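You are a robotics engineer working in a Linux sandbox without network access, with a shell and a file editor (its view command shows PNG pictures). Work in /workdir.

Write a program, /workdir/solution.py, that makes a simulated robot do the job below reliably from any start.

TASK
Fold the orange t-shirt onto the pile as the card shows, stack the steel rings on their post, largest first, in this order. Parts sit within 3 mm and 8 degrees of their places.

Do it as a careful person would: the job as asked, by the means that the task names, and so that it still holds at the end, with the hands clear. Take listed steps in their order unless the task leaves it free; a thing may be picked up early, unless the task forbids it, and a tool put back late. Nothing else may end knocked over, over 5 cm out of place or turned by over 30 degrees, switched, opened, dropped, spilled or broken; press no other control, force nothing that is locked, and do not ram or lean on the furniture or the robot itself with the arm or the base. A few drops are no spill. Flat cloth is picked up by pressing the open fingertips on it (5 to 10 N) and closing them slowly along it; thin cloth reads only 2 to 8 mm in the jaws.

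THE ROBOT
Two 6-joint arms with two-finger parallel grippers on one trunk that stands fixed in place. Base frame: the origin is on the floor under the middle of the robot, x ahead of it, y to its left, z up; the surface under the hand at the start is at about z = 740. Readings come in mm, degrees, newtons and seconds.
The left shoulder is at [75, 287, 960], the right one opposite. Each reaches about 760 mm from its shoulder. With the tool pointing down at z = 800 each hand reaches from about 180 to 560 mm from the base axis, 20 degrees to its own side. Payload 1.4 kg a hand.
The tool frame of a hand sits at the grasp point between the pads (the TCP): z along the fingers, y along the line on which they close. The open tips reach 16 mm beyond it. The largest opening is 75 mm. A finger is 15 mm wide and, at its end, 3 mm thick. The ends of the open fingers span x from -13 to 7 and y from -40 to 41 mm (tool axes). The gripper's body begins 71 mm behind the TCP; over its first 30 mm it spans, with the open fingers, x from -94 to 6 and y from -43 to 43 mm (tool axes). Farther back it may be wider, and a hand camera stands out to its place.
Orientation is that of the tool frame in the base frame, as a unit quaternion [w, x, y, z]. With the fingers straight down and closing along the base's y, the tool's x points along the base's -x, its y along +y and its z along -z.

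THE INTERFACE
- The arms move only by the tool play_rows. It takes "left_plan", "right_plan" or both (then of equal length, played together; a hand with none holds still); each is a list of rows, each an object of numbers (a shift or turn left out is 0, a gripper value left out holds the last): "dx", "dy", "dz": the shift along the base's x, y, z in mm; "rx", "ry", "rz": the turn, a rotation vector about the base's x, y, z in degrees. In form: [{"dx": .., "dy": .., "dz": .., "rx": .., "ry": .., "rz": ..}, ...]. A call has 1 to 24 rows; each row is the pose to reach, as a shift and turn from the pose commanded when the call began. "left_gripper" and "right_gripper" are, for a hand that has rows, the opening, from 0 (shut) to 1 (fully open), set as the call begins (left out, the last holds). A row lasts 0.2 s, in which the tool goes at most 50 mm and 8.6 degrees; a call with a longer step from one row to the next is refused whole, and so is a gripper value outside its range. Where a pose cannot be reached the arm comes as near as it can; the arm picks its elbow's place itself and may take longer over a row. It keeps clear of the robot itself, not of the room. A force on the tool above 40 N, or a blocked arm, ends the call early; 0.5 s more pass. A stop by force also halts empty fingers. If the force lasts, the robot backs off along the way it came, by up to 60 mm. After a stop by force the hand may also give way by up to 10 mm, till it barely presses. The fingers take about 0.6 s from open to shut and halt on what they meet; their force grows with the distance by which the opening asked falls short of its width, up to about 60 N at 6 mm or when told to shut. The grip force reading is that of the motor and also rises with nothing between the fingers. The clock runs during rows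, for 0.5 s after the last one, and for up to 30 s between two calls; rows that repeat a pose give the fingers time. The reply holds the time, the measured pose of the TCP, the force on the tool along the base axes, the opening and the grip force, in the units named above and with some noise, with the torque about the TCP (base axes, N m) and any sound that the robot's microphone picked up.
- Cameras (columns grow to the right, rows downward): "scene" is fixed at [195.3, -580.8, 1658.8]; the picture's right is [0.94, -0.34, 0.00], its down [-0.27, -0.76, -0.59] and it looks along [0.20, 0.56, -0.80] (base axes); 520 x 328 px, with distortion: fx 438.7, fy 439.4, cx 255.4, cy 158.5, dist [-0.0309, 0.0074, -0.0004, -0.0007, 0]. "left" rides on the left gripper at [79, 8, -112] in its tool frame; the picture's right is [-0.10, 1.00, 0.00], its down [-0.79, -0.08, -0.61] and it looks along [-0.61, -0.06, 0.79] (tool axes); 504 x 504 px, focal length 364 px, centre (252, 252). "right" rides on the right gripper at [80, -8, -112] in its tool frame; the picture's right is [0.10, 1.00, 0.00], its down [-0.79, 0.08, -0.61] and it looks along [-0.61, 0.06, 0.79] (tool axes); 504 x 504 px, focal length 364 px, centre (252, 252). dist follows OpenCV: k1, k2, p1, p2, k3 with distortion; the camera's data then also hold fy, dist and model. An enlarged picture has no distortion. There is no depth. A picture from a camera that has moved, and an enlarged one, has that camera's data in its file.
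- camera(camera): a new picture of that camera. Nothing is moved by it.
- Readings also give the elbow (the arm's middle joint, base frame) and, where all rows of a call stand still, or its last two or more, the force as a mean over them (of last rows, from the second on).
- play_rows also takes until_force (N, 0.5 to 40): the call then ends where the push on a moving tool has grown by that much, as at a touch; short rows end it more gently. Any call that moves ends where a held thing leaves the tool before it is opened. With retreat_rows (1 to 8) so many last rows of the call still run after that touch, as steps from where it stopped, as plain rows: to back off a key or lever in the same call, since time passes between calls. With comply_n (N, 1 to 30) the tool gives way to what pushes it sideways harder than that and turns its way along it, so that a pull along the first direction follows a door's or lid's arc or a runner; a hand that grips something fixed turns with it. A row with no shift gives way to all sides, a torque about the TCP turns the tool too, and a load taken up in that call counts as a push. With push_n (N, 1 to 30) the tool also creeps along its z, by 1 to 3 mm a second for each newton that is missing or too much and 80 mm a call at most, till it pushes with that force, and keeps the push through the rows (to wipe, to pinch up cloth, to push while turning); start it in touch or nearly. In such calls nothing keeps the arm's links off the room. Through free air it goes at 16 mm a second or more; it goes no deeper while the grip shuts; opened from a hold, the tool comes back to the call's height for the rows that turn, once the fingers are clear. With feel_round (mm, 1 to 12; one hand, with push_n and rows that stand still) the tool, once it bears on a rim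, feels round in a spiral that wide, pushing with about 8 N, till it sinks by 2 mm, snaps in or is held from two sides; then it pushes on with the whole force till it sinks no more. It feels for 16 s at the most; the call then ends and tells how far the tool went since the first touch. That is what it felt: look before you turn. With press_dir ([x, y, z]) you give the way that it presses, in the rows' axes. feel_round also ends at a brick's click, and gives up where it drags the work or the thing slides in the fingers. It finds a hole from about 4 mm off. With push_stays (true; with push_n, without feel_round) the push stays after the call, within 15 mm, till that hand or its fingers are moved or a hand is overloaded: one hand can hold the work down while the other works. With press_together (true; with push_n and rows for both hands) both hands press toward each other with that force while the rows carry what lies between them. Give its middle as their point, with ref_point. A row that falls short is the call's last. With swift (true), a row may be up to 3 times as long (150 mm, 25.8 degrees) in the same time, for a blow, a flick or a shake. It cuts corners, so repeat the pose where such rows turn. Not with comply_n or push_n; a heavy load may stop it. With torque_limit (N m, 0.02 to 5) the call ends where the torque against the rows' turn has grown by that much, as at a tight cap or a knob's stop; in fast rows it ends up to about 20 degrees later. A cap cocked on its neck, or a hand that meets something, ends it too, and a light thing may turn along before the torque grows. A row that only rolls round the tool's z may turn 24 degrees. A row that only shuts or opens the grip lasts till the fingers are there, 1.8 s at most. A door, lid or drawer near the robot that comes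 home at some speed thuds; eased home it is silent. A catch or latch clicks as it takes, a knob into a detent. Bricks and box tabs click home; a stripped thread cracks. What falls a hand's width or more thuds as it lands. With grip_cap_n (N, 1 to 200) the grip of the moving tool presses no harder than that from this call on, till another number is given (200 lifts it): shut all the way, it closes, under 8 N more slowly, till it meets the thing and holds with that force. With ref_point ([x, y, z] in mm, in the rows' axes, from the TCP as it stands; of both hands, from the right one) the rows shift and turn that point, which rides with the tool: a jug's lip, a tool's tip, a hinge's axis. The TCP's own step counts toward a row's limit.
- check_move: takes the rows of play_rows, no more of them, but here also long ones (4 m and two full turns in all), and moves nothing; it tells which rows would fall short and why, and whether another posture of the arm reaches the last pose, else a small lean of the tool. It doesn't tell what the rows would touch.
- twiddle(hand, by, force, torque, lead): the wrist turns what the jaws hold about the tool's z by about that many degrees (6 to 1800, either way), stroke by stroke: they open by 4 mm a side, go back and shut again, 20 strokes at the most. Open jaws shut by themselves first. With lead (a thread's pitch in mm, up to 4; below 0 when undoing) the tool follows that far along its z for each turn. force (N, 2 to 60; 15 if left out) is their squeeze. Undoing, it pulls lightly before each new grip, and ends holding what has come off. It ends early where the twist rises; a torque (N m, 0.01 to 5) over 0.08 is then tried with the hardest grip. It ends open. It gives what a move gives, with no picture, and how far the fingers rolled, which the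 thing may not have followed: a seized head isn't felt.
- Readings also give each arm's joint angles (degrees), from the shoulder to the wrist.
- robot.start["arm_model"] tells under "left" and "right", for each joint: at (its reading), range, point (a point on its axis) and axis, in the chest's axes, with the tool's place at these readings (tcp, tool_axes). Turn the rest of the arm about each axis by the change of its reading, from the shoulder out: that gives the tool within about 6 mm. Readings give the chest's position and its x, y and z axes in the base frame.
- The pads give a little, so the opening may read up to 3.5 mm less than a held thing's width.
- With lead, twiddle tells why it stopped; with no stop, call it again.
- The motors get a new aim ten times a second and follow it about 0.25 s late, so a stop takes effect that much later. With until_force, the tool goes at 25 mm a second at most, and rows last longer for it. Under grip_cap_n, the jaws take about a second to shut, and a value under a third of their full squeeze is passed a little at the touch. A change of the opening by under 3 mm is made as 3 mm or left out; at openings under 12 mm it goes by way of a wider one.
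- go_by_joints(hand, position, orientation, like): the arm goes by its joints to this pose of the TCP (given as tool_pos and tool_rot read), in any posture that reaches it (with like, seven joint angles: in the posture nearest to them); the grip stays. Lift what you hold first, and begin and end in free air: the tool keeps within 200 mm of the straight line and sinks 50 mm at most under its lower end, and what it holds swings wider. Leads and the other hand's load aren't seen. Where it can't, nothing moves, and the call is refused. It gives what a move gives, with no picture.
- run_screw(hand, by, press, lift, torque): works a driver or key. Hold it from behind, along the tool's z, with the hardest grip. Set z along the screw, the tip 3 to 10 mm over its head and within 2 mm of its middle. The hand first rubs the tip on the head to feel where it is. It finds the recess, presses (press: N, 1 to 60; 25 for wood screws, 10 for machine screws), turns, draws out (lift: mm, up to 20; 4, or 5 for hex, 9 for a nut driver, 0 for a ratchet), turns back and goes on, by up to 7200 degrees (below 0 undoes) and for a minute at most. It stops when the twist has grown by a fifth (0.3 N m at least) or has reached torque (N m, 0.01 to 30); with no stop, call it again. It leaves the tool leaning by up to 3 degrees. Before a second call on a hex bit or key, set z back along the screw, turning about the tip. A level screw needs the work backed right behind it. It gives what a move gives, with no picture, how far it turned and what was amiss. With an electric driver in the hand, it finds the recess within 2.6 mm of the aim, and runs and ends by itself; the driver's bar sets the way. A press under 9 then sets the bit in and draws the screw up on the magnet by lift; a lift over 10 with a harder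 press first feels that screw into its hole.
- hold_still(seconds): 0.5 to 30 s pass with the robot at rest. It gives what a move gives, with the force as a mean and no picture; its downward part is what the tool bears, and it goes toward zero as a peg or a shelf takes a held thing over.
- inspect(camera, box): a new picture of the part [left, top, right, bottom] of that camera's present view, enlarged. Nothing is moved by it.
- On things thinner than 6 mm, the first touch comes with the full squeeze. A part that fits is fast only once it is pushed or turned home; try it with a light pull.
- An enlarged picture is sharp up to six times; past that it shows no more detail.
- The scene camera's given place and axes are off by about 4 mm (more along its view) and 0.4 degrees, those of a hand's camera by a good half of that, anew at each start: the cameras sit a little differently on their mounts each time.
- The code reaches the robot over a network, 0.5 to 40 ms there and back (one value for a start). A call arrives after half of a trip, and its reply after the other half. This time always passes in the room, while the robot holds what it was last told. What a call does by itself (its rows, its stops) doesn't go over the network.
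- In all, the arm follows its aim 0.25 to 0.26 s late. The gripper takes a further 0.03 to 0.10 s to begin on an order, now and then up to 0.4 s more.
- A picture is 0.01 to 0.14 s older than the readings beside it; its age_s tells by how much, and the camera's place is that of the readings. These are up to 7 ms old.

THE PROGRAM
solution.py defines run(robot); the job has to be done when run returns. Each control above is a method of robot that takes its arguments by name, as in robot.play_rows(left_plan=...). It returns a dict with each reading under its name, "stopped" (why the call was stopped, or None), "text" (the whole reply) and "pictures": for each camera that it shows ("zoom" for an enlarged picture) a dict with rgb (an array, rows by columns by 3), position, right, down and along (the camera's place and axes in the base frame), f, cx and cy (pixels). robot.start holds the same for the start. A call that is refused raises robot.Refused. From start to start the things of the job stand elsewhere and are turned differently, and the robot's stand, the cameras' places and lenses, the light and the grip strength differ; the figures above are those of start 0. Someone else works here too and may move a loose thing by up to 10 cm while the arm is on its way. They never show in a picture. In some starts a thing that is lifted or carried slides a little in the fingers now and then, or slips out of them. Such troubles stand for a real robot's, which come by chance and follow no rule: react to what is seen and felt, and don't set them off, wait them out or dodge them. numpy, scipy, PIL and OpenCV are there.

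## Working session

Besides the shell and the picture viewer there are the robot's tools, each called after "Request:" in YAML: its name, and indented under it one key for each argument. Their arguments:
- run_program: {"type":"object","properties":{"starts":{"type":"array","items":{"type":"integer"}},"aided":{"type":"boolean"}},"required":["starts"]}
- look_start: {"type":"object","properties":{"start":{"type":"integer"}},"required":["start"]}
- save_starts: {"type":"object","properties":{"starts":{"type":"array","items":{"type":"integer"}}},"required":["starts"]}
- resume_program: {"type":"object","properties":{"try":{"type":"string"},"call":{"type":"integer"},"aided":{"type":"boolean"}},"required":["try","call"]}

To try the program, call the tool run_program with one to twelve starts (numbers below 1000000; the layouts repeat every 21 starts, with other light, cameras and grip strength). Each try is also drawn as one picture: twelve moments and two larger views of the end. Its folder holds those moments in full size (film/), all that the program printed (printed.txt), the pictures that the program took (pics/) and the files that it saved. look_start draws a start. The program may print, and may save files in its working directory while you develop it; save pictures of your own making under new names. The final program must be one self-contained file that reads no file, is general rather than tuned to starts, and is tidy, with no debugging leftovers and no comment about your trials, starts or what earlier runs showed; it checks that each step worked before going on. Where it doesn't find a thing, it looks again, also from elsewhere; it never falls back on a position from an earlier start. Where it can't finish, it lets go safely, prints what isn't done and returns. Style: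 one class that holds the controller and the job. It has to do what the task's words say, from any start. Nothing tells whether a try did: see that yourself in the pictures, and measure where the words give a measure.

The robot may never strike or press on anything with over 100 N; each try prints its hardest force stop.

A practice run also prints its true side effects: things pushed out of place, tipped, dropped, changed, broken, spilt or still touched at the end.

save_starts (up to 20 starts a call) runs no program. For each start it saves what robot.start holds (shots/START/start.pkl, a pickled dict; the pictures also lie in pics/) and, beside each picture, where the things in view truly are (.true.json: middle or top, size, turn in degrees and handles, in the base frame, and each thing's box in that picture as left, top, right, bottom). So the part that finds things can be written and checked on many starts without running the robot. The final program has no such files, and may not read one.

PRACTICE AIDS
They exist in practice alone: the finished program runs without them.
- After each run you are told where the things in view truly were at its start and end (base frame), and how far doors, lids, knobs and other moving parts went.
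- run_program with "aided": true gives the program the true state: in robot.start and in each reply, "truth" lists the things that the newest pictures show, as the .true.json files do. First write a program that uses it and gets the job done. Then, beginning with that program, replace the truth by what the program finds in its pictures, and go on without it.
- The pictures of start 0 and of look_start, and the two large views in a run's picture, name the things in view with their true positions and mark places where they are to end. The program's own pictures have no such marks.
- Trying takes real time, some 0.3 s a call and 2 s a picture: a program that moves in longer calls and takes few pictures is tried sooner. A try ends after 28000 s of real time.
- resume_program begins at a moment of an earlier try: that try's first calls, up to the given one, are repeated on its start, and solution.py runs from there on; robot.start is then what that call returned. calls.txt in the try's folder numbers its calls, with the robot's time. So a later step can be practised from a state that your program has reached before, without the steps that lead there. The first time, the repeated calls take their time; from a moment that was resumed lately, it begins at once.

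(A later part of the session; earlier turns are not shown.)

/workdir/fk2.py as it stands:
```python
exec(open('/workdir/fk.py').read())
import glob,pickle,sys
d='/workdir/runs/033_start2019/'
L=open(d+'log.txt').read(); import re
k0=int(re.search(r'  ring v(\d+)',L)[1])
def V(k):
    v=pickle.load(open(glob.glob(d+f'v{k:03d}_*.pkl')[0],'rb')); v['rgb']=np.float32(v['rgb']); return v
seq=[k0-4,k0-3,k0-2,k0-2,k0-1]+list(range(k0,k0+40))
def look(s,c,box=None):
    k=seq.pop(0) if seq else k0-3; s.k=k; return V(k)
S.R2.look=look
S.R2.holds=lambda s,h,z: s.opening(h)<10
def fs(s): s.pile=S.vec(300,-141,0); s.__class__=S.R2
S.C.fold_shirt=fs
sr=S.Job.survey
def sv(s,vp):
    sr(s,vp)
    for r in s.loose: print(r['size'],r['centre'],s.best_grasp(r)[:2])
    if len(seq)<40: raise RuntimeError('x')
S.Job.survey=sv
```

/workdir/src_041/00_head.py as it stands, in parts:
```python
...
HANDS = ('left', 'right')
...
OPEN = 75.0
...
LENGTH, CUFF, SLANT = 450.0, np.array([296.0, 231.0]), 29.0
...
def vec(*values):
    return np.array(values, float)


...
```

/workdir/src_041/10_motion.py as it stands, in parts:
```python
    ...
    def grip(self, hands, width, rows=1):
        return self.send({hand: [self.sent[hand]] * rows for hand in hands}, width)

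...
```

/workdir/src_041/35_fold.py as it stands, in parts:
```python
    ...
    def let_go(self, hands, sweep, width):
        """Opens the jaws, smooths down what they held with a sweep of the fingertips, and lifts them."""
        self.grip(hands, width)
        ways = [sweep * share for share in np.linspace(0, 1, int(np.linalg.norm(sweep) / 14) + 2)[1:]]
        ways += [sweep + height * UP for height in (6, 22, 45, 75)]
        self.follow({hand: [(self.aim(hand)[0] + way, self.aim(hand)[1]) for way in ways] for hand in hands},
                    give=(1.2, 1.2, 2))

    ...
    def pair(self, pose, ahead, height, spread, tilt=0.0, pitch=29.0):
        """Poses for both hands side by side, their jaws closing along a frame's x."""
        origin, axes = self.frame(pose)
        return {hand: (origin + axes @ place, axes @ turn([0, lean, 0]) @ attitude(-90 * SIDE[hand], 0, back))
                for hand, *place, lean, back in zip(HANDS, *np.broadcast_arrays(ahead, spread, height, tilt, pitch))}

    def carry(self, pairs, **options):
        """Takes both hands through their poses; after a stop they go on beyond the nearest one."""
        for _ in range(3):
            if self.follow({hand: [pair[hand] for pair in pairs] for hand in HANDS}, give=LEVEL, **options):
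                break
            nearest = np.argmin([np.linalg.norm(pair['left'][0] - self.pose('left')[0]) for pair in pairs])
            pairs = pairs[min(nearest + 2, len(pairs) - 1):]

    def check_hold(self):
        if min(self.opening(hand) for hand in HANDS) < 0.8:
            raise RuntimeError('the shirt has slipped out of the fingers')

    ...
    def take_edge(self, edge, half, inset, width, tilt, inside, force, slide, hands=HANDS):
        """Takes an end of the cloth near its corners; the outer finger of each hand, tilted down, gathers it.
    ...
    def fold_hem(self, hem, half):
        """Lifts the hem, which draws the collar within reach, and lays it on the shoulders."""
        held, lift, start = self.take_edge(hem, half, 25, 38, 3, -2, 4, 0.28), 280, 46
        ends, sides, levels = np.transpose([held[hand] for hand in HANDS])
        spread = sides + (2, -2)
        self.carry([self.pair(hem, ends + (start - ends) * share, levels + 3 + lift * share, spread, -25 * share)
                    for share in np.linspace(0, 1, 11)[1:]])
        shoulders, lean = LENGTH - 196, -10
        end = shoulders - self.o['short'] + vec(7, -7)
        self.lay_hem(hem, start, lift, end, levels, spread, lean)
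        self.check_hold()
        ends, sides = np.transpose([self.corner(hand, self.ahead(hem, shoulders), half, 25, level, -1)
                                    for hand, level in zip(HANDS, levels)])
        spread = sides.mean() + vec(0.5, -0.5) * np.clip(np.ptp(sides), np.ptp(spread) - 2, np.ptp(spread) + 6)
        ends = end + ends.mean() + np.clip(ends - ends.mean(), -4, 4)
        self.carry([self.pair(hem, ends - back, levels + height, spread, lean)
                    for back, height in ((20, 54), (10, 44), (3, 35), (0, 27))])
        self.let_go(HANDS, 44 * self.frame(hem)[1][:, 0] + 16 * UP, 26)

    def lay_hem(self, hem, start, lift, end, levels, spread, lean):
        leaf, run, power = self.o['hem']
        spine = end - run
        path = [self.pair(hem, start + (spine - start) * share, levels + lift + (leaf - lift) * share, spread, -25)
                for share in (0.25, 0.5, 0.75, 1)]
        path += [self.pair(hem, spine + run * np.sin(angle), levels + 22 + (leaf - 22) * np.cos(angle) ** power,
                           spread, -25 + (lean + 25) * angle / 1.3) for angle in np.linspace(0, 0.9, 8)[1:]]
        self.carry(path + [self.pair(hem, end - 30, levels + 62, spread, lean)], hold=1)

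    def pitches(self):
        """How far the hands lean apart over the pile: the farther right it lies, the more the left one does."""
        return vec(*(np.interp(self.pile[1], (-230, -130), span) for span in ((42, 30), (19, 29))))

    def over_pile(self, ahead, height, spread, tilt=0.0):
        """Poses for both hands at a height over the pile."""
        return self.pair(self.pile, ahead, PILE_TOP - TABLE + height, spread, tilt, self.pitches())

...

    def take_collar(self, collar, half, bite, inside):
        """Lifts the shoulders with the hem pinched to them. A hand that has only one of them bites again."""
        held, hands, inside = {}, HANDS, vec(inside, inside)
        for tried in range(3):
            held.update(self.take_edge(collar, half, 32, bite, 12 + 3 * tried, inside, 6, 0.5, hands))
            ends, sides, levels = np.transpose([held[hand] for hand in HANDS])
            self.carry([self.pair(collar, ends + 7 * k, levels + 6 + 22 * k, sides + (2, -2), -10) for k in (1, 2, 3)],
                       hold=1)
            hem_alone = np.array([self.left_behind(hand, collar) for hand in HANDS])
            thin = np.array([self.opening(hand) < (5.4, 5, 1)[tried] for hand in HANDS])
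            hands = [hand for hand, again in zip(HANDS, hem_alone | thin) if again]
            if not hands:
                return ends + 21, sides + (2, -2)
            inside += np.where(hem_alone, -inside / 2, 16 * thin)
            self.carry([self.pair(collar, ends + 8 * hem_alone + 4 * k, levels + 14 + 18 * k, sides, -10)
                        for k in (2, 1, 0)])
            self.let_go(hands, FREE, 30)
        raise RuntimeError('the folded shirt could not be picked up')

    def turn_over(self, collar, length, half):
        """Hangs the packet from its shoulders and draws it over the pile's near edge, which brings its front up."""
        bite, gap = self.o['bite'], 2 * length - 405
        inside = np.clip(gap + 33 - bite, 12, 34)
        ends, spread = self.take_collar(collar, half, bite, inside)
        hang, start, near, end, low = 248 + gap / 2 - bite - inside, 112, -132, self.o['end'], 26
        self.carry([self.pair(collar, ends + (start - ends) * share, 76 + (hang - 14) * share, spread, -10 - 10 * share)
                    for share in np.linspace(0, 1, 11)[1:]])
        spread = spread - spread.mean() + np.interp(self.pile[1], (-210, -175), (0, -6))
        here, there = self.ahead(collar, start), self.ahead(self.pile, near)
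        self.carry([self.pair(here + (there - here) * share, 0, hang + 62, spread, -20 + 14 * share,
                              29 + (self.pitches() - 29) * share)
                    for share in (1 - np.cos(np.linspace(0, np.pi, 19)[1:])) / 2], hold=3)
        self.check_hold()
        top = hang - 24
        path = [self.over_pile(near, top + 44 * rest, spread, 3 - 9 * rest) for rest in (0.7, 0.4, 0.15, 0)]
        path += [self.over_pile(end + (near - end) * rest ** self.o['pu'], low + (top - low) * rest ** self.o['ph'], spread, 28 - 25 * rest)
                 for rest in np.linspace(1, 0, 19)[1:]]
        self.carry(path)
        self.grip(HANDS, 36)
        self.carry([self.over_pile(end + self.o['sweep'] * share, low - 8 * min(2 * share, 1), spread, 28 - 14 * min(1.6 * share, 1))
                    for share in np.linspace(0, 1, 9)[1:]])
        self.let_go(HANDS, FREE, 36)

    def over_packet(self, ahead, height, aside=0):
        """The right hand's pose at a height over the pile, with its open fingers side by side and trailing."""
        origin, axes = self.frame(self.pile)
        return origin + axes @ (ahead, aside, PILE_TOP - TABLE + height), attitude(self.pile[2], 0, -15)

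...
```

```bash
cd /workdir; cat src/20_sight.py src/30_cloth_sight.py
```

```text
    # --------------------------------------------------------------- pictures

    def look(self, camera, box=None):
        """A picture with its camera's place; the box, if given, is enlarged."""
        if box is None:
            picture = self.call('camera', camera=camera)['pictures'][camera]
        else:
            box = [int(side) for side in box]
            picture = self.call('inspect', camera=camera, box=box)['pictures']['zoom']
        pivot = self.state.get(camera + '_tool_pos', picture['position'])
        return dict(rgb=np.asarray(picture['rgb'], np.float32), eye=vec(*picture['position']),
                    axes=np.column_stack([picture[k] for k in ('right', 'down', 'along')]),
                    f=picture['f'], centre=vec(picture['cx'], picture['cy']) - 0.5,
                    pivot=vec(*pivot), on_hand=camera in HANDS, cast=self.cast[camera])

    @staticmethod
    def corrected(view, swing, shift=0):
        """The view of a camera that is truly turned about its pivot, and shifted, by this much."""
        rot = turn(swing)
        return dict(view, axes=rot @ view['axes'],
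                    eye=view['pivot'] + shift + rot @ (view['eye'] - view['pivot']))

    @staticmethod
    def project(view, points):
        d = (points - view['eye']) @ view['axes']
        return view['f'] * d[..., :2] / np.maximum(d[..., 2:], 1) + view['centre']

    @staticmethod
    def ground(view, pixels, height):
        """Where the rays through pixels meet a level."""
        flat = (pixels - view['centre']) / view['f']
        rays = np.concatenate([flat, np.ones_like(flat[..., :1])], -1) @ view['axes'].T
        return view['eye'] + rays * (height - view['eye'][2]) / np.minimum(rays[..., 2:], -1e-3)

    @staticmethod
    def sample(image, pixels):
        grid = pixels.astype(np.float32)
        return cv2.remap(image, grid[..., 0], grid[..., 1], cv2.INTER_LINEAR,
                         borderMode=cv2.BORDER_REPLICATE)

    def traced(self, view, points, tangents):
        """Pixels of an outline, and its normals there."""
        pixels = self.project(view, points)
        along = self.project(view, points + 0.01 * tangents) - pixels
        along /= np.linalg.norm(along, axis=-1, keepdims=True) + 1e-12
        return pixels, along[..., ::-1] * [-1, 1]

    @staticmethod
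    def tones(view):
        return np.log(cv2.GaussianBlur(view['rgb'], (0, 0), 0.8) + 25)

    def grain(self, view):
        """The direction of the edge at each pixel, as a doubled angle that fades where there is none."""
        gy, gx = np.gradient(self.tones(view), axis=(0, 1))
        xx, xy, yy = (cv2.GaussianBlur((a * b).sum(2), (0, 0), 0.9)
                      for a, b in ((gx, gx), (gx, gy), (gy, gy)))
        return np.dstack([xx - yy, 2 * xy]) / (xx + yy + 6e-4)[..., None]

    def evidence(self, view, grain, points, tangents):
        """For each of many outlines, how well it lies on edges: from 0 to 1."""
        pixels, normal = self.traced(view, points, tangents)
        seen = self.sample(grain, pixels)
        fit = seen[..., 0] * (normal[..., 0] ** 2 - normal[..., 1] ** 2)
        fit += seen[..., 1] * 2 * normal[..., 0] * normal[..., 1]
        return (fit * ((pixels >= 0) & (pixels < grain.shape[1::-1])).all(-1)).mean(-1)

    def snap(self, image, outline, start, spread, reaches, least, falling=False):
        """Fits the parameters of an outline to the nearest edges across it.

        Gives them with the share of the outline that ends up on an edge."""
        x = start
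        for reach in reaches:
            pixels, normal = outline(x)
            steps = np.arange(-reach - 0.75, reach + 0.8, 0.5)
            cuts = self.sample(image, pixels[:, None] + normal[:, None] * steps[:, None])
            rise = cuts[:, 2:] - cuts[:, :-2]
            power = -rise if falling else np.linalg.norm(rise, axis=-1)
            steps, index = steps[1:-1], np.arange(len(pixels))
            best = np.clip((power / (1 + (steps / reach) ** 2)).argmax(1), 1, len(steps) - 2)
            a, b, c = (power[index, best + k] for k in (-1, 0, 1))
            across = steps[best] + np.clip(0.25 * (a - c) / np.minimum(a - 2 * b + c, -1e-9), -1, 1)
            found = pixels + normal * across[:, None]
            good = (b > least) & ((found > 2) & (found < vec(*image.shape[1::-1]) - 3)).all(1)

            def misses(x):
                off = ((outline(x)[0] - found) * normal).sum(1)[good] / (0.3 + 0.1 * reach)
                return np.r_[np.sign(off) * np.sqrt(np.log1p(off ** 2)), (x - start) / spread]

            x = least_squares(misses, x, x_scale=spread, max_nfev=15).x
        return x, (np.abs(misses(x)[:-len(x)]) < 1.3).sum() / len(pixels)

    @staticmethod
    def in_sight(view, pixels):
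        """Which pixels lie in the picture and clear of the camera's own shut fingers."""
        across, down = np.moveaxis((pixels - view['centre']) / view['f'], -1, 0)
        clear = (np.abs(across) > 0.72 * (down + 0.21)) & (down < 0.38) | (not view['on_hand'])
        return clear & ((pixels >= 2) & (pixels < vec(*view['rgb'].shape[1::-1]) - 3)).all(-1)

    def from_above(self, view, image, height, xs, ys):
        """An image of the view laid on a level, the places of its pixels, and which of them are seen."""
        places = np.dstack(np.meshgrid(np.arange(*xs), np.arange(*ys), [height], indexing='ij'))
        pixels = self.project(view, places)
        return self.sample(image, pixels), places, self.in_sight(view, pixels)

    # ----------------------------------------------------------- seeing cloth

    @staticmethod
    def cloth(view):
        """1 where the picture shows orange cloth, print and all, else 0."""
        red, green, blue = cv2.split(cv2.GaussianBlur(view['rgb'], (0, 0), 0.8))
        least = np.clip(0.34 + 0.6 * view['cast'], 0.46, 0.62)
        warm = ((red - blue > least * (red + 10)) & (green > 0.36 * red) & (red > 50)).astype(np.uint8)
        warm = cv2.morphologyEx(warm, cv2.MORPH_OPEN, np.ones((3, 3)))
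        outlines = cv2.findContours(warm, cv2.RETR_EXTERNAL, cv2.CHAIN_APPROX_NONE)[0]
        return cv2.drawContours(warm, outlines, -1, 1, cv2.FILLED).astype(np.float32)

    def rim(self, view):
        """The pixels at which the cloth borders on the bare table."""
        cloth = self.cloth(view)
        bare = ((view['rgb'].min(2) > 60) & (cloth == 0)).astype(np.uint8)
        bare = cv2.dilate(cv2.erode(bare, np.ones((3, 3))), np.ones((9, 9)))
        pixels = np.argwhere((cv2.dilate(cloth, np.ones((3, 3))) > cv2.erode(cloth, np.ones((3, 3))))
                             & (bare > 0))[:, ::-1]
        return pixels[self.in_sight(view, pixels)]

    @staticmethod
    def frame(pose):
        """Origin on the table, and axes, of a thing at x, y and yaw."""
        return vec(pose[0], pose[1], TABLE), turn([0, 0, pose[2]])

    def ahead(self, pose, distance):
        return pose + distance * vec(*self.frame(pose)[1][:2, 0], 0)

    def local(self, pose, points):
        origin, axes = self.frame(pose)
        return ((points - origin) @ axes)[..., :2]

    @staticmethod
    def outside(points, outline):
        """How far points lie outside an outline; below zero within it."""
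        sides = np.roll(outline, -1, 0) - outline
        ways = points[:, None] - outline
        ways -= np.clip((ways * sides).sum(-1) / (sides ** 2).sum(-1), 0, 1)[..., None] * sides
        nearest = np.linalg.norm(ways, axis=-1).argmin(1)
        way, side = ways[np.arange(len(points)), nearest], sides[nearest]
        return np.linalg.norm(way, axis=1) * np.sign(side[:, 0] * way[:, 1] - side[:, 1] * way[:, 0])

    def locate(self, view, outline, height):
        """The rough pose at which an outline covers cloth best, and how well it does: up to 1."""
        cloth, places, seen = self.from_above(view, self.cloth(view), height, (0, 900, 4), (-600, 800, 4))
        signs, middle, best = np.float32((2 * cloth - 1) * seen), outline.mean(0), (None, -1)
        for yaw in range(-28, 29, 4):
            rot = turn([0, 0, yaw])[:2, :2]
            corners = np.int32((outline - middle) @ rot.T / 4 + 90.5)[:, ::-1]
            stamp = cv2.fillPoly(np.zeros((181, 181), np.float32), [corners], 1)
            scores = cv2.filter2D(signs, -1, 2 * stamp - cv2.dilate(stamp, np.ones((15, 15))),
                                  borderType=cv2.BORDER_CONSTANT)
            scores /= cv2.dilate(stamp, np.ones((15, 15))).sum()
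            if scores.max() > best[1]:
                place = places.reshape(-1, 3)[scores.argmax(), :2] - rot @ middle
                best = vec(*place, yaw), scores.max()
        return best

    def fit_outline(self, views, outline, height, poses, trust=1.0, known=None):
        """One pose of an outline that suits all views, each of which has shown it at a rough pose.

        Also gives how the first view's camera is truly turned and shifted."""
        rims = []
        for view, pose in zip(views, poses):
            pixels = self.rim(view)
            near = np.abs(self.outside(self.local(pose, self.ground(view, pixels, height)), outline)) < 30
            rims.append(pixels[near][::1 + near.sum() // 200])
        doubts = np.concatenate([np.repeat([3.0 if view['on_hand'] else 0.4, 4.0], 3) for view in views])

        def misses(x, scale):
            off = np.concatenate([
                self.outside(self.local(x, self.ground(self.corrected(view, *skew), pixels, height)), outline)
                for view, pixels, skew in zip(views, rims, x[3:].reshape(-1, 2, 3))])
            return np.r_[np.sign(off) * np.sqrt(np.log1p((off / scale) ** 2)), trust * x[3:] / doubts,
                         [] if known is None else (x[:3] - known) * (3, 3, 15)]

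        x = np.r_[poses[0], 0 * doubts]
        for scale in (15, 5, 2):
            x = least_squares(misses, x, args=[scale], max_nfev=20).x
        return x[:3], x[3:9].reshape(2, 3)

    def fit_box(self, points, yaw, size):
        """Pose and size of the rectangle, about this large and turned by about this yaw, that a rim follows."""
        centre, _, angle = cv2.minAreaRect(np.float32(points[:, :2]))
        pose = vec(*centre, (angle - yaw + 45) % 90 - 45 + yaw)
        x = least_squares(lambda x: np.r_[self.outside(self.local(x, points), BOX * x[3:]), x[3:] - size],
                          np.r_[pose, np.ptp(self.local(pose, points), axis=0)], loss='soft_l1', f_scale=3).x
        return x[:3], x[3:]

    def fit_part(self, view, outline, pose, spot):
        """Where a spot on a flat outline, expected at a pose, lies in a view from close by; or None."""
        points = self.local(pose, self.ground(view, self.rim(view), TABLE + 3))
        points = points[apart(points, spot) < 110][::4]
        if len(points) < 60:
            return None
        shift = min(np.mgrid[-64:65:8, -64:65:8].reshape(2, -1).T,
                    key=lambda shift: np.abs(self.outside(points[::3] - shift, outline)).clip(0, 10).mean())
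        fit = least_squares(
            lambda x: np.r_[self.outside(spot + (points - x[:2] - spot) @ turn([0, 0, x[2]])[:2, :2], outline), x[2]],
            vec(*shift, 0), loss='soft_l1', f_scale=3)
        origin, axes = self.frame(pose)
        return origin + axes[:, :2] @ (spot + fit.x[:2]) if (np.abs(fit.fun) < 7).mean() > 0.7 else None

    def print_in(self, view, height):
        """Pose of the folded shirt whose round print, half of it yellow, is wholly in view; or None."""
        (red, green, blue), cloth = cv2.split(cv2.GaussianBlur(view['rgb'], (0, 0), 0.8)), self.cloth(view) > 0
        if not cloth.any():
            return None
        yellow = (green / (red + 1) > 0.45 + np.median((green / (red + 1))[cloth]) / 2) & (blue < 0.7 * green)
        yellow, places, seen = self.from_above(view, np.float32(yellow & cloth), height, (140, 540), (-480, 100))
        yellow = cv2.morphologyEx(np.float32(yellow * seen > 0.5), cv2.MORPH_OPEN, np.ones((3, 3)))
        middle = places.reshape(-1, 3)[cv2.blur(yellow, (61, 61)).argmax()]
        points = places[(yellow > 0) & (apart(places, middle) < 60), :2]
        if not 1300 < len(points) < 3600:
            return None
        diagonal = np.linalg.eigh(np.cov(points.T))[1][:, 1]
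        return vec(*points.mean(0), (heading(diagonal) + 45) % 180 - 90)
```

```bash
cd /workdir; cat src/40_rings.py
```

```text
    # ---------------------------------------------------------- seeing rings

    @staticmethod
    def ring_edges(centre, size, eye, rot=np.eye(3), count=48):
        """The rim and the hole on a ring's top face, and its lower rim where it faces the eye."""
        toward = (eye - centre) @ rot
        bearing = np.arctan2(toward[..., 1:2], toward[..., :1])
        whole = np.linspace(0, 2 * np.pi, count, endpoint=False)
        angle = bearing + np.r_[whole, whole[::2], np.linspace(-1, 1, count // 4)]
        radius = np.repeat([size / 2, HOLE / 2, size / 2], [count, count // 2, count // 4])
        level = np.repeat([THICK / 2, -THICK / 2], [count + count // 2, count // 4]) + 0 * angle
        points = np.stack([radius * np.cos(angle), radius * np.sin(angle), level], -1)
        tangents = np.stack([-np.sin(angle), np.cos(angle), 0 * angle], -1)
        return centre[..., None, :] + points @ rot.T, tangents @ rot.T

    def fit_ring(self, view, size, guesses, spread):
        """The best of the guessed centres, refined: centre, tilt, and how well it fits."""
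        scores = self.evidence(view, self.grain(view), *self.ring_edges(guesses, size, view['eye']))

        def outline(x):
            return self.traced(view, *self.ring_edges(x[:3], size, view['eye'], turn([*x[3:], 0]), 96))

        x, share = self.snap(self.tones(view), outline, np.r_[guesses[scores.argmax()], 0, 0],
                             spread, (6, 3, 2, 2), 0.03)
        return x[:3], x[3:], share

    @staticmethod
    def blueness(view):
        rgb = cv2.GaussianBlur(view['rgb'], (0, 0), 0.7)
        return (rgb[..., 2] - rgb[..., 0]) / (rgb[..., 2] + rgb[..., 0] + 30)

    def rough_plate(self, view):
        """Centre and turn of the largest blue patch on the table that is about the plate's size."""
        count, labels, stats, _ = cv2.connectedComponentsWithStats(
            cv2.morphologyEx((self.blueness(view) > 0.25).astype(np.uint8), cv2.MORPH_CLOSE, np.ones((5, 5))))
        for i in 1 + np.argsort(-stats[1:, 4]):
            points = self.ground(view, np.argwhere(labels == i)[:, ::-1], PLATE_TOP)[:, :2]
            centre, sides, angle = cv2.minAreaRect(points.astype(np.float32))
            if np.abs(vec(*sides) - PLATE).max() < 12:
                return vec(*centre, PLATE_TOP), angle
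        return None

    def fit_plate(self, view, centre, axes, doubt):
        """The post's foot, the plate's axes and how well they fit, all as this camera reads them."""
        run = np.linspace(-0.47, 0.47, 30)[:, None]
        ways = [turn([0, 0, 90 * k])[:, 0] for k in range(4)]
        points = PLATE * np.vstack([run * way + np.cross(way, UP) / 2 for way in ways])
        tangents = np.repeat(ways, len(run), 0)

        def outline(x):
            rot = turn(x[3:]) @ axes
            return self.traced(view, x[:3] + points @ rot.T, tangents @ rot.T)

        x, share = self.snap(self.blueness(view), outline, np.r_[centre, 0, 0, 0],
                             vec(15, 15, 10, doubt, doubt, 2 * doubt), (36, 16, 6, 3, 2), 0.05, falling=True)
        return x[:3], turn(x[3:]) @ axes, share

    def rings_in(self, view, plate):
        """What looks like a loose ring in a view from above, and the clutter on the table."""
        rgb, places, seen = self.from_above(view, view['rgb'], TABLE + THICK, (300, 790), (-540, 200))
        grain = self.grain(dict(rgb=rgb)) * seen[..., None]
        x, y = np.meshgrid(*[np.arange(-36, 37)] * 2)
        double, radii = 2 * np.arctan2(y, x), np.arange(13, 33)

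        def circle(radius):
            band = np.exp(-2 * (np.hypot(x, y) - radius) ** 2)
            return sum(cv2.filter2D(grain[..., k], -1, band * part(double) / band.sum())
                       for k, part in enumerate((np.cos, np.sin)))

        scores = np.dstack([circle(radius) for radius in radii]) + 0.4 * circle(HOLE / 2)[..., None]
        best, rings = scores.max(2) * (apart(places, plate) > 38), []
        while best.max() > 0.6:
            peak = np.unravel_index(best.argmax(), best.shape)
            size = min(RINGS, key=lambda size: abs(np.log(size / 2 / radii[scores[peak].argmax()])))
            rings.append(dict(centre=places[peak] - UP * THICK / 2, size=size, score=best.max()))
            best[apart(places, places[peak]) < size / 2 + 12] = 0
        return rings, self.clutter(rgb, places, seen, plate, rings)

    @staticmethod
    def clutter(rgb, places, seen, plate, rings):
        """Points on all that isn't bare table, each at the height that it may reach."""
        tone = np.log(cv2.GaussianBlur(rgb, (0, 0), 2) + 10)
        tone -= np.median(tone[seen & (places[..., 0] > 430) & (places[..., 0] < 680)], axis=0)
        odd = ((np.ptp(tone, axis=2) > 0.13) | (tone.mean(2) < -1.0)) & seen
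        tops = TALL * cv2.morphologyEx(odd.astype(np.uint8), cv2.MORPH_OPEN, np.ones((9, 9)))
        known = [(ring['centre'], ring['size'] / 2, TABLE + THICK) for ring in rings]
        known += [(plate, 40, PLATE_TOP), (plate, RINGS[0] / 2, PLATE_TOP + 36), (plate, 7, PLATE_TOP + POST)]
        for centre, radius, _ in known:
            tops[apart(places, centre) < radius + 18] = 0
        for centre, radius, top in known:
            tops[apart(places, centre) < radius] = top
        points = np.dstack([places[..., :2], tops])[::5, ::5].reshape(-1, 3)
        return points[points[:, 2] > 0]

    def survey(self, viewpoints):
        """Looks over the post and the rings with the right hand's camera."""
        self.park('left')
        views = []
        for x, y in viewpoints:
            self.travel({'right': (vec(x, y, 975), attitude(0))}, 0, hold=1)
            view = self.look('right')
            plate = self.rough_plate(view)
            views.append((view, plate))
            self.plate = self.plate or plate
        found = [self.rings_in(view, (plate or self.plate)[0]) for view, plate in views] if self.plate else []
        self.loose = []
        for (view, _), (rings, own) in zip(views, found):
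            tall = np.vstack([clutter[clutter[:, 2] == TALL] for _, clutter in found])
            hidden = ~self.in_sight(view, self.project(view, tall * (1, 1, 0) + TABLE * UP))
            clutter = np.vstack([own, tall[hidden]])
            for ring in rings:
                others = apart(clutter, ring['centre']) > ring['size'] / 2 + 2
                self.loose.append(dict(ring, clutter=clutter[others] - flat(ring['centre'])))

    # --------------------------------------------------------- stacking rings

    def room(self, place, rot, width, clutter):
        """The least gap between the hand, with its fingertips at a place, and what stands around."""
        shell = [(x, side * (width / 2 + 3 + 0.3 * back), 16 - back) for back in np.linspace(0, 87, 8)
                 for x in (7, -3 - 0.45 * back, -13 - 0.93 * back) for side in (1, -1)]
        shell += [(x, y, -71) for x in (-94, -44, 6) for y in (-25, 0, 25)]
        shell += [(x, y, z) for x in (30, 62, 98) for y in (-26, 0, 26) for z in (-95, -130)]
        points = place + (shell - TIP) @ rot.T
        centre, axes = self.frame(self.pile)
        pile = [centre + axes @ (u, v, TALL + 10 - TABLE) for u in np.linspace(-125, 125, 26)
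                for v in np.linspace(-105, 105, 22)]
        things = np.vstack([clutter, pile])
        things = things[apart(things, place) < 200]
        gaps = np.maximum(apart(points[:, None], things), points[:, None, 2] - things[:, 2])
        return gaps.min(initial=100)

    def grasp_for(self, hand, centre, size, clutter, leans=LEANS, bend=48):
        """Room, lean and attitude of the most upright grasp that the hand has room for."""
        place, bearing, best = flat(centre) + (TABLE + 3) * UP, self.bearing(hand, centre), None
        for lean in leans:
            for swing in (0, 20, -20, 40, -40, 60, -60, 80, -80, 100, -100):
                rot = attitude(bearing + swing, 0, lean)
                if self.can_reach(hand, place, rot, bend):
                    grasp = self.room(place, rot, min(size + 22, OPEN), clutter), lean, rot
                    if grasp[0] > 12:
                        return grasp
                    best = grasp if best is None or grasp[0] > best[0] + 2 else best
        return best

    def best_grasp(self, ring):
        """Hand, lean and attitude for taking a ring; the right hand, upright, if it can."""
        clutter, options = ring['clutter'] + flat(ring['centre']), []
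        for hand in ('right', 'left'):
            grasp = (self.grasp_for(hand, ring['centre'], ring['size'], clutter)
                     or self.grasp_for(hand, ring['centre'], ring['size'], clutter, LEANS[-2:], 36))
            if grasp:
                options.append((grasp[1] + 10 * (hand == 'left') + 5 * max(12 - grasp[0], 0), hand, *grasp[1:]))
            if options and options[0][0] < 10:
                break
        if not options:
            raise RuntimeError('a ring lies out of reach')
        return min(options, key=lambda option: option[0])[1:]

    def ring_near(self, hand, size, centre, span):
        """The ring of this size that lies on the table about here, as the hand's camera sees it."""
        steps = np.linspace(-span, span, 2 * span // 3 * 2 + 1)
        guesses = centre + [(x, y, 0) for x in steps for y in steps]
        found, _, share = self.fit_ring(self.look(hand), size, guesses, vec(6, 6, 5, 4, 4))
        return found if share > 0.5 and abs(found[2] - TABLE - THICK / 2) < 26 else None

    def holds(self, hand, size):
        return abs(self.opening(hand) - size + 1.5) < 3.5

    @staticmethod
    def tips_for(centre, lean, rot, height=0):
        """Where the fingertips hold a ring on the table, or the place this high on their way to it."""
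        low = flat(centre + rot @ (TIP - (-4 + 0.12 * lean, 0, 12))) + (TABLE + 0.17 * lean) * UP
        return low + rot[:, 2] * height / rot[2, 2]

    def pick_ring(self, ring):
        """Takes a ring off the table, looking at it on the way down. Gives the hand and its lean."""
        size = ring['size']
        for _ in range(3):
            hand, lean, rot = self.best_grasp(ring)
            self.park('right' if hand == 'left' else 'left')
            self.travel({hand: (self.tips_for(ring['centre'], lean, rot, CARRY - TABLE), rot)},
                        min(size + 22, OPEN), hold=1)
            centre = self.ring_near(hand, size, flat(ring['centre']) + (TABLE + THICK / 2) * UP, 51)
            if centre is None:
                return None
            ring['centre'] = centre
            if self.can_reach(hand, self.tips_for(centre, lean, rot), rot):
                break
        self.move({hand: (self.tips_for(centre, lean, rot, 32), rot)}, pace=25, hold=1)
        self.settle([hand], 5, 1)
        centre = self.ring_near(hand, size, centre, 18)
        if centre is not None:
            self.touch_down({hand: (self.tips_for(centre, lean, rot), rot)}, 2)
            self.grip([hand], 0, 2)
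            self.taken_at[hand] = self.pose(hand)
            if not self.holds(hand, size):
                self.grip([hand], min(size + 22, OPEN), 2)
        self.rise(hand)
        return (hand, lean) if self.holds(hand, size) else None

    def bring_near(self, ring, hand, lean):
        """Puts the held ring down left of the pile, where the right hand can take it upright."""
        size = ring['size']
        tops = [(other['centre'], TABLE + THICK) for other in self.loose if other['size'] != size]
        clutter = np.array([flat(centre) + (x, y, top) for centre, top in tops + [(self.plate[0], TALL)]
                            for x in (-30, 0, 30) for y in (-30, 0, 30)])
        spots = [vec(x, self.pile[1] + y, TABLE + THICK / 2)
                 for x in range(280, 440, 30) for y in range(165, 320, 30)]
        for spot in sorted(spots, key=lambda spot: apart(spot, self.plate[0])):
            if apart(clutter, spot).min() < 60:
                continue
            down = self.grasp_for(hand, spot, size, clutter, [lean])
            up = self.grasp_for('right', spot, size, clutter, [0], 56)
            if down and up and min(down[0], up[0]) > 12:
                break
        else:
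            raise RuntimeError('no free place to take a ring afresh')
        place, rot = self.tips_for(spot, lean, down[2]), down[2]
        self.travel({hand: (flat(place) + CARRY * UP, rot)})
        if not self.holds(hand, size):
            return False
        self.move({hand: (place + 25 * UP, rot)}, pace=25)
        self.touch_down({hand: (place, rot)}, 2)
        self.grip([hand], min(size + 22, OPEN), 2)
        self.rise(hand)
        ring.update(centre=spot, clutter=clutter - flat(spot))
        return True

    def sight_post(self):
        """Finds the post from close by, in the attitude in which the rings will go onto it."""
        foot, angle = self.plate
        for _ in range(2):
            grasps = (self.grasp_for('right', foot, RINGS[0], np.zeros((0, 3)), [0], bend) for bend in (60, 54, 48, 36))
            rot = next(filter(None, grasps), (0, 0, attitude(self.bearing('right', foot))))[2]
            self.travel({'right': (flat(foot) + CARRY * UP, rot)}, OPEN, hold=1)
            foot, angle = self.rough_plate(self.look('right')) or (foot, angle)
        self.move({'right': (foot + (POST + 14) * UP, rot)}, pace=25, hold=1)
        view = self.look('right', CLOSE_UP)
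        foot, angle = self.rough_plate(view) or (foot, angle)
        foot, axes, share = self.fit_plate(view, foot, turn([0, 0, angle]), 4)
        self.rise('right')
        self.plate, self.post = ((foot, angle), (foot, axes, rot)) if share > 0.6 else (None, None)

    def sight_hole(self, size):
        """The lower mouth of the held ring's hole in the tool, the way from it to the post's top,
        and the ring's tilt against the plate. A ring's bevel makes it seem farther off, the smaller it is."""
        view = self.look('right', CLOSE_UP)
        tcp, rot = self.pose('right', point=TCP)
        foot, axes, plate_share = self.fit_plate(view, *self.post[:2], 0.6)
        guesses = tcp + [(x, y, z) for x in range(-22, 12) for y in range(-4, 5) for z in range(0, 26)] @ rot.T
        centre, tilt, ring_share = self.fit_ring(view, size, guesses, vec(4, 4, 4, 5, 5))
        if min(plate_share, ring_share) < 0.4:
            return None
        normal = turn([*tilt, 0])[:, 2]
        mouth = centre - normal * THICK / 2 + 0.095 * (RINGS[0] - size) * unit(view['eye'] - centre)
        level = turn(np.degrees(np.cross(axes[:, 2], UP)))
        self.post = foot, *self.post[1:]
        return ((mouth - tcp) @ rot, level @ (foot + POST * axes[:, 2] - mouth),
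                np.degrees(np.cross(normal, axes[:, 2])))

    def line_up(self, size, rot):
        """Brings the held ring's hole just over the post, by sight. Gives the gap that is left."""
        hand, mouth = 'right', vec(-5, 0, 18)
        self.move({hand: (self.post[0] + (POST + 18) * UP, rot)}, pace=20, point=mouth, hold=1)
        for tried in range(8):
            seen = self.sight_hole(size) if self.holds(hand, size) else None
            if seen is None:
                return None
            mouth, way, tilt = seen[0], seen[1] - self.drift, seen[2]
            if tried and -11 < way[2] and np.hypot(*way[:2]) < 1 + 0.15 * tried:
                return -way[2]
            if not tried and np.linalg.norm(tilt) > 3:
                rot = turn(tilt * min(1, 10 / np.linalg.norm(tilt))) @ rot
            place = self.pose(hand, point=mouth)[0] + way + (6 if tried else 8) * UP
            self.goal[hand] = self.solve(hand, place, rot, self.goal[hand], mouth)
            self.alight([hand])
        return None

    def thread_ring(self, size, seat):
        """Lowers the held ring over the post and leaves it at its seat.

        Where it lands on the post's top instead, the next try allows for the hand's drift on the way down."""
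        hand, (foot, _, rot) = 'right', self.post
        self.travel({hand: (flat(foot) + CARRY * UP, rot)})
        for _ in range(4):
            gap = self.line_up(size, rot) if self.holds(hand, size) else None
            if gap is not None:
                self.nudge(hand, -(gap + 18) * UP)
                seen = self.sight_hole(size) if self.holds(hand, size) else None
                if seen is not None and seen[1][2] > 7 and np.hypot(*seen[1][:2]) < 3.5:
                    self.nudge(hand, flat(seen[1]) - max(POST - seat - seen[1][2], 1) * UP, 8)
                    self.grip([hand], min(size + 16, OPEN), 2)
                elif seen is not None:
                    self.drift = 0.6 * self.drift - 0.4 * np.clip(flat(seen[1]), -4, 4)
            self.rise(hand)
            if not self.holds(hand, size):
                break

    def is_stacked(self, size, seat):
        """Whether a ring of this size lies level on the post at its seat."""
        foot, axes, rot = self.post
        self.move({'right': (foot + (POST + 28) * UP, rot)}, OPEN, hold=1)
        view = self.look('right', CLOSE_UP)
        foot, axes, _ = self.fit_plate(view, foot, axes, 1.5)
        place = foot + (seat + THICK / 2) * axes[:, 2]
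        guesses = place + [(x, y, 0) for x in range(-3, 4) for y in range(-3, 4)]
        centre, _, share = self.fit_ring(view, size, guesses, vec(3, 3, 3, 3, 3))
        self.rise('right')
        return share > 0.45 and np.linalg.norm(centre - place) < 6

    def stack_ring(self, size, seat):
        """Tries to get the likeliest ring of this size onto the post."""
        def promise(ring):
            misses = sum(apart(ring['centre'], place) < 30 for place in self.missed)
            return ring['score'] - 0.3 * misses - 0.7 * (ring['size'] != size)

        likely = [ring for ring in self.loose if abs(ring['size'] - size) < 10 * (len(self.missed) > 1) + 1]
        if not likely:
            self.missed.append(FREE)
            return False
        ring = dict(max(likely, key=promise), size=size)
        self.missed.append(ring['centre'])
        for _ in range(3):
            grasp = self.pick_ring(ring)
            if grasp is None:
                return False
            if grasp == ('right', 0):
                self.thread_ring(size, seat)
                if not self.holds('right', size):
                    return self.is_stacked(size, seat)
            if not self.bring_near(ring, *grasp):
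                return False
        return False

    def stack_rings(self):
        self.bend = 35
        for tried in range(4):
            self.survey(VIEWPOINTS[tried % 2])
            if self.plate is not None:
                self.sight_post()
            if self.post is not None:
                break
        else:
            raise RuntimeError('the post was not found')
        for count, size in enumerate(RINGS):
            self.missed = []
            for tried in range(8):
                if self.stack_ring(size, count * THICK):
                    break
                self.survey(VIEWPOINTS[tried % 2])
            else:
                raise RuntimeError(f'the {size:.0f} mm ring is not on the post')
            self.loose = [ring for ring in self.loose if ring['size'] != size]

    # ---------------------------------------------------------------- the job

    def withdraw(self):
        """Puts back whatever the hands still hold, and takes them clear."""
        laden = {hand: pose for hand, pose in self.taken_at.items()
                 if self.opening(hand) > 1.4 and self.state[hand + '_grip_force'] > 10}
        if laden:
            self.move_by(laden, 50 * UP, pace=25)
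            self.travel({hand: (flat(place) + CARRY * UP, rot) for hand, (place, rot) in laden.items()})
            self.move({hand: (place + 25 * UP, rot) for hand, (place, rot) in laden.items()}, pace=25)
            self.touch_down(laden, 2)
            self.grip(laden, OPEN, 2)
        for hand in HANDS:
            self.rise(hand)
            self.park(hand)

    def run(self):
        steps = {'folding the shirt onto the pile': self.fold_shirt, 'stacking the rings': self.stack_rings}
        try:
            for name, step in list(steps.items()):
                step()
                del steps[name]
        except (RuntimeError, ValueError, self.robot.Refused) as trouble:
            print(f'Not done: {" and ".join(steps)} ({trouble}).')
        self.withdraw()


def run(robot):
    Job(robot).run()
```

```bash
cd /workdir; ls runs/041_start3385 | head -80 | tr '\n' ' '; head -c 1500 runs/041_start3385/calls.txt; ls runs/041_start3385/pics | head -8; cat runs/041_start3385/pics/$(ls runs/041_start3385/pics | grep json | sed -n 5p) | head -c 800; echo; grep -h ONPILE runs/037*/log.txt runs/041*/log.txt | sort | uniq -c; cat dev/base.py; cat lib.py | head -60
```

```text
calls.txt ck_hem.pkl ck_turn.pkl fA.png fB.png fC.png fD.png film film.png h0.png h2.png h3.png hp.png log.txt o0.png o1.png o2.png o3.png o4.png o5.png pics printed.txt res0.png s0.png s1.png side.png solution.py t0.png t1.png t2.png t3.png tl.png tp.png v001_pright.pkl v002_pright.pkl v003_pright.pkl v004_scene.pkl v005_left.pkl v006_left.pkl v007_left.pkl v008_left.pkl v009_left.pkl v010_left.pkl v011_left.pkl v012_hleft.pkl v013_hright.pkl v014_hleft.pkl v015_hright.pkl v016_hleft.pkl v017_hright.pkl v018_left.pkl v019_left.pkl v020_right.pkl v021_right.pkl v022_tleft.pkl v023_tright.pkl v024_tleft.pkl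 v025_tright.pkl v026_tleft.pkl v027_tright.pkl v028_right.pkl 1 2.2 s play_rows
2 6.2 s play_rows
3 6.2 s camera
4 7.7 s play_rows
5 7.7 s camera
6 9.0 s play_rows
7 9.0 s camera
8 13.3 s play_rows
9 15.8 s play_rows
10 15.8 s inspect
11 19.4 s play_rows
12 21.1 s play_rows
13 21.1 s camera
14 24.1 s play_rows
15 25.5 s play_rows
16 25.5 s camera
17 27.0 s play_rows
18 29.8 s play_rows
19 31.6 s play_rows
20 33.3 s play_rows
21 33.3 s camera
22 35.0 s play_rows
23 36.1 s play_rows
24 37.4 s play_rows
25 38.3 s play_rows
26 42.0 s play_rows
27 42.9 s play_rows
28 45.1 s play_rows
29 45.1 s camera
30 48.8 s play_rows
31 48.8 s camera
32 52.1 s play_rows
33 53.5 s play_rows
34 53.5 s camera
35 54.8 s play_rows
36 55.9 s play_rows
37 57.1 s play_rows
38 58.0 s play_rows
39 59.5 s play_rows
40 63.4 s play_rows
41 64.4 s play_rows
42 66.5 s play_rows
43 66.5 s camera
44 71.0 s play_rows
45 71.0 s camera
46 76.8 s play_rows
47 77.8 s play_rows
48 79.0 s play_rows
49 80.1 s play_rows
50 81.3 s play_rows
51 82.6 s play_rows
52 88.1 s play_rows
53 88.8 s play_rows
54 88.9 s camera
55 94.6 s play_rows
56 100.0 s play_rows
57 102.6 s play_rows
58 103.9 s play_rows
59 105.7 s play_rows
60 105.7 s camera
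61 105.8 s camera
62 107.0 s play_rows
63 108.1 s play_rows
64 108.1 s camera
65 108.2 s camera
66 108.3 s camera
67 108.3 s camera
68 109.1 s play_rows
69 110.6 s play_rows
70 110.7 s camera
71 110.7 s camera
72 113.6 s play_rows
73 117.2 s play_rows
74 118.6 s play_rows
75 118.6 s inspect
76 118.7 s camera
77 121.5 s play_rows
78 125.1 s play_rows
000_left.json
000_left.png
000_right.json
000_right.png
000_scene.json
000_scene.png
004_right.json
004_right.png
{"position": [245.6, -344.0, 1141.1], "right": [0.9688, 0.062, 0.24], "down": [0.0345, -0.9924, 0.1175], "along": [0.2455, -0.1056, -0.9636], "f": 363.6, "cx": 252.0, "cy": 252.0, "age_s": 0.036}
     24 ONPILE True

# ---------------------------------------------------------------- dev
import os,sys,time,pickle
np.set_printoptions(precision=1, suppress=True, linewidth=170)
A=vec; rv=turn
def quiet(): sys.stdout=open('log.txt','w',buffering=1)
def startno(): return int(os.getcwd().split('start')[1].split('_')[0])
def save(name,rgb): cv2.imwrite(name,np.ascontiguousarray(rgb[...,::-1]))
def proj(pic,P):
    d=np.atleast_2d(P)-pic['position']
    z=d@pic['along']; x=d@pic['right']/z; y=d@pic['down']/z
    if 'dist' in pic:
        k1,k2,p1,p2,k3=pic['dist']; r2=x*x+y*y; g=1+k1*r2+k2*r2**2+k3*r2**3
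        x,y=x*g+2*p1*x*y+p2*(r2+2*x*x),y*g+p1*(r2+2*y*y)+2*p2*x*y
    return np.c_[pic['f']*x+pic['cx'],pic.get('fy',pic['f'])*y+pic['cy']]
class Dev(Job):
    n=0; t0=time.time()
    def call(s,name,**a):
        r=Job.call(s,name,**a); s.n+=1
        if r.get('stopped'): print('STOP',s.n,r['stopped'])
        ex={k:v for k,v in r.items() if not k.startswith(('left_','right_','chest','stop','hardest')) and 'joints allow' not in k and 'own' not in k and k not in('clock','text','pictures','truth','arm_model','taken')}
        if ex: print('NOTE',s.n,str(ex)[:300])
        return r
    def cam(s,c): return s.call('camera',camera=c)['pictures'][c]
    def zoom(s,box,c='scene'): return s.call('inspect',camera=c,box=[int(b) for b in box])['pictures']['zoom']
    def tcp(s,h): return np.array(s.state[h+'_tool_pos'],float)
    def truth(s,name):
        for t in s.state.get('truth',[]):
            if t['name']==name: return t
    def log(s,tag,h='left'):
        st=s.state; p,R=s.pose(h); g,G=s.pose(h,s.goal[h])
        print(f"[{s.n}] {tag} t={st['clock']} rt={time.time()-s.t0:.0f} tip={p} err={p-g} {turn_of(R@G.T)} z={R[:,2].round(2).tolist()} F={st[h+'_force']} o={st[h+'_opening']}",flush=True)
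    def check(s,name):
        d={k:v for k,v in s.__dict__.items() if k!='robot'}; d['state']={k:v for k,v in s.state.items() if k!='pictures'}
        pickle.dump(d,open(f'ck_{name}.pkl','wb')); print('CHECK',name,s.n)
    @classmethod
    def resume(c,robot,path):
        s=c.__new__(c); s.__dict__.update(pickle.load(open(path,'rb'))); s.robot=robot; s.state.update(robot.start); return s
import cv2,numpy as np,glob,pickle,importlib.util,re,json,ast
np.set_printoptions(precision=1,suppress=True,linewidth=170)
spec=importlib.util.spec_from_file_location('sol','/workdir/solution.py'); S=importlib.util.module_from_spec(spec); spec.loader.exec_module(S)
globals().update({k:v for k,v in vars(S).items() if not k.startswith('__')})
class R0: start=pickle.load(open('/workdir/shots/0/start.pkl','rb'))
J=S.Job(R0)
def camview(h,q):
    tcp,rot=J.chain(h,q)[:2]; sg=SIDE[h]
    ax=rot@np.array([[-.1*sg,1,0],[-.79,-.08*sg,-.61],[-.61,-.06*sg,.79]]).T
    return dict(eye=tcp+rot@[79,8*sg,-112],axes=ax,f=364,centre=np.array([251.5,251.5]),on_hand=True,rgb=np.zeros((504,504,3)),pivot=tcp)
```

```bash
cd /workdir; python3 - <<'E'
import sys; sys.path.insert(0,'/workdir'); from ed import *
sub(F,'''        shoulders, lean = LENGTH - 196, -10
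        end = shoulders - self.o['short'] + vec(7, -7)
        self.lay_hem(hem, start, lift, end, levels, spread, lean)
''','''        shoulders, leaf, lean = LENGTH - 196, 154, -10
        end = shoulders - 92 + vec(7, -7)
        spine = end - leaf
        path = [self.pair(hem, start + (spine - start) * share, levels + lift + (leaf - lift) * share, spread, -25)
                for share in (0.25, 0.5, 0.75, 1)]
        path += [self.pair(hem, spine + leaf * np.sin(angle), levels + 22 + (leaf - 22) * np.cos(angle) ** 1.5,
                           spread, -25 + (lean + 25) * angle / 1.3) for angle in np.linspace(0, 0.9, 8)[1:]]
        self.carry(path + [self.pair(hem, end - 30, levels + 62, spread, lean)], hold=1)
''')
s=open(F).read()
a=s.index('    def lay_hem('); b=s.index('    def pitches(')
s=s[:a]+s[b:]
open(F,'w').write(s)
sub(F,"def take_collar(self, collar, half, bite, inside):","def take_collar(self, collar, half, inside):")
sub(F,"self.take_edge(collar, half, 32, bite, 12 + 3 * tried","self.take_edge(collar, half, 32, OPEN, 12 + 3 * tried")
s=open(F).read()
a=s.index('    def turn_over('); b=s.index('    def over_packet(')
s=s[:a]+'''    def hang_up(self, collar, length, half):
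        """Lifts the packet by its shoulders, holding it the farther in the more its hem falls short of them.

        Gives where it hangs, how far apart the hands are, and how much of its length lies above their grip."""
        inside = np.clip(2 * length - 447, 12, 34)
        ends, spread = self.take_collar(collar, half, inside)
        lift, ahead = length + 31 - OPEN - inside, 112
        self.carry([self.pair(collar, ends + (ahead - ends) * share, 76 + lift * share, spread, -10 - 10 * share)
                    for share in np.linspace(0, 1, 11)[1:]])
        return self.ahead(collar, ahead), spread - spread.mean(), OPEN + inside

    def turn_over(self, collar, length, half):
        """Hangs the packet over the pile's near edge and draws it forward, which brings its front up."""
        here, spread, flap = self.hang_up(collar, length, half)
        spread += np.interp(self.pile[1], (-210, -175), (0, -6))
        near, end, top, low = -132, np.clip(length / 2 - flap, 10, 28), length - flap + 21, 26
        there = self.ahead(self.pile, near)
        self.carry([self.pair(here + (there - here) * share, 0, top + 86, spread, -20 + 14 * share,
                              29 + (self.pitches() - 29) * share)
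                    for share in (1 - np.cos(np.linspace(0, np.pi, 19)[1:])) / 2], hold=3)
        self.check_hold()
        path = [self.over_pile(near, top + 44 * rest, spread, 3 - 9 * rest) for rest in (0.7, 0.4, 0.15, 0)]
        path += [self.over_pile(end + (near - end) * rest ** 2, low + (top - low) * rest, spread, 28 - 25 * rest)
                 for rest in np.linspace(1, 0, 19)[1:]]
        self.carry(path)
        self.grip(HANDS, 36)
        self.carry([self.over_pile(end + (120 - end) * share, low - 8 * min(2 * share, 1), spread,
                                   28 - 14 * min(1.6 * share, 1)) for share in np.linspace(0, 1, 9)[1:]])
        self.let_go(HANDS, FREE, 36)

'''+s[b:]
open(F,'w').write(s)
E
grep -n "self\.o\b" src/*.py; awk 'length>120{print FILENAME": "FNR": "length}' src/*.py; cat fk.py | tail -30; cat fk2.py | tail -12
```

```text
def pic(s,c):
    if c=='scene':
        p=dict(st['pictures']['scene']); return p
    j=s.j; tcp,rot=s.p[c]; sg=S.SIDE[c]
    ax=rot@np.array([[-.1*sg,1,0],[-.79,-.08*sg,-.61],[-.61,-.06*sg,.79]]).T; eye=tcp+rot@[79,8*sg,-112]
    im=np.full((504,504,3),190,np.uint8); v=dict(eye=eye,axes=ax,f=364,centre=np.array([251.5,251.5]))
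    t=[t for t in st['truth'] if t['name']=='orange t-shirt'][0]; C=np.array(t['own_corners']); o=(C[0]+C[1])/2; yaw=S.heading(t['neck']-o)
    s.nb=getattr(s,'nb',0)+(c=='left' and tcp[2]>1000)
    out=S.SHIRT if s.nb<3 else S.BOX*[440,185]+[220,0] if s.nb<5 else S.BOX*[225,185]+[170,-70]
    uv=np.dstack(np.meshgrid(np.arange(504.),np.arange(504.))); G=j.ground(v,uv,743); P=j.local([o[0],o[1],yaw],G)
    m=cv2.fillPoly(np.zeros((1000,1000),np.uint8),[np.int32(out+300)],1); m=cv2.remap(m,np.float32(P[...,0]+300),np.float32(P[...,1]+300),0)
    im[m>0]=(230,120,50)
    G=j.ground(v,uv,782); P=j.local([290,-150,3],G)
    if c=='right' or tcp[1]<-20:
        im[(abs(P[...,0])<110)&(abs(P[...,1])<90)]=(230,120,50); Q=P+[12,0]; im[(np.hypot(Q[...,0],Q[...,1])<36)&(Q[...,0]*Q[...,1]>0)]=(250,220,60)
    return dict(rgb=im,position=eye,right=ax[:,0],down=ax[:,1],along=ax[:,2],f=364,cx=252,cy=252)
R.camera=lambda s,camera: dict(s.st,stopped=None,pictures={camera:pic(s,camera)})
R.inspect=lambda s,camera,box: dict(s.st,stopped=None,pictures={'zoom':pic(s,camera)})
pr=R.play_rows
def play(s,**a):
    r=pr(s,**a)
    for h in S.HANDS:
        if h+'_gripper' in a: s.st[h+'_opening']=r[h+'_opening']=max(7,75*a[h+'_gripper'])
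    return dict(r,text='')
R.play_rows=play

lb=S.Job.left_behind; cnt=[0]
def lbf(s,*a):
    lb(s,*a); cnt[0]+=1; return cnt[0]==1
S.Job.left_behind=lbf
def look(s,c,box=None):
    k=seq.pop(0) if seq else k0-3; s.k=k; return V(k)
S.R2.look=look
S.R2.holds=lambda s,h,z: s.opening(h)<10
def fs(s): s.pile=S.vec(300,-141,0); s.__class__=S.R2
S.C.fold_shirt=fs
sr=S.Job.survey
def sv(s,vp):
    sr(s,vp)
    for r in s.loose: print(r['size'],r['centre'],s.best_grasp(r)[:2])
    if len(seq)<40: raise RuntimeError('x')
S.Job.survey=sv
```

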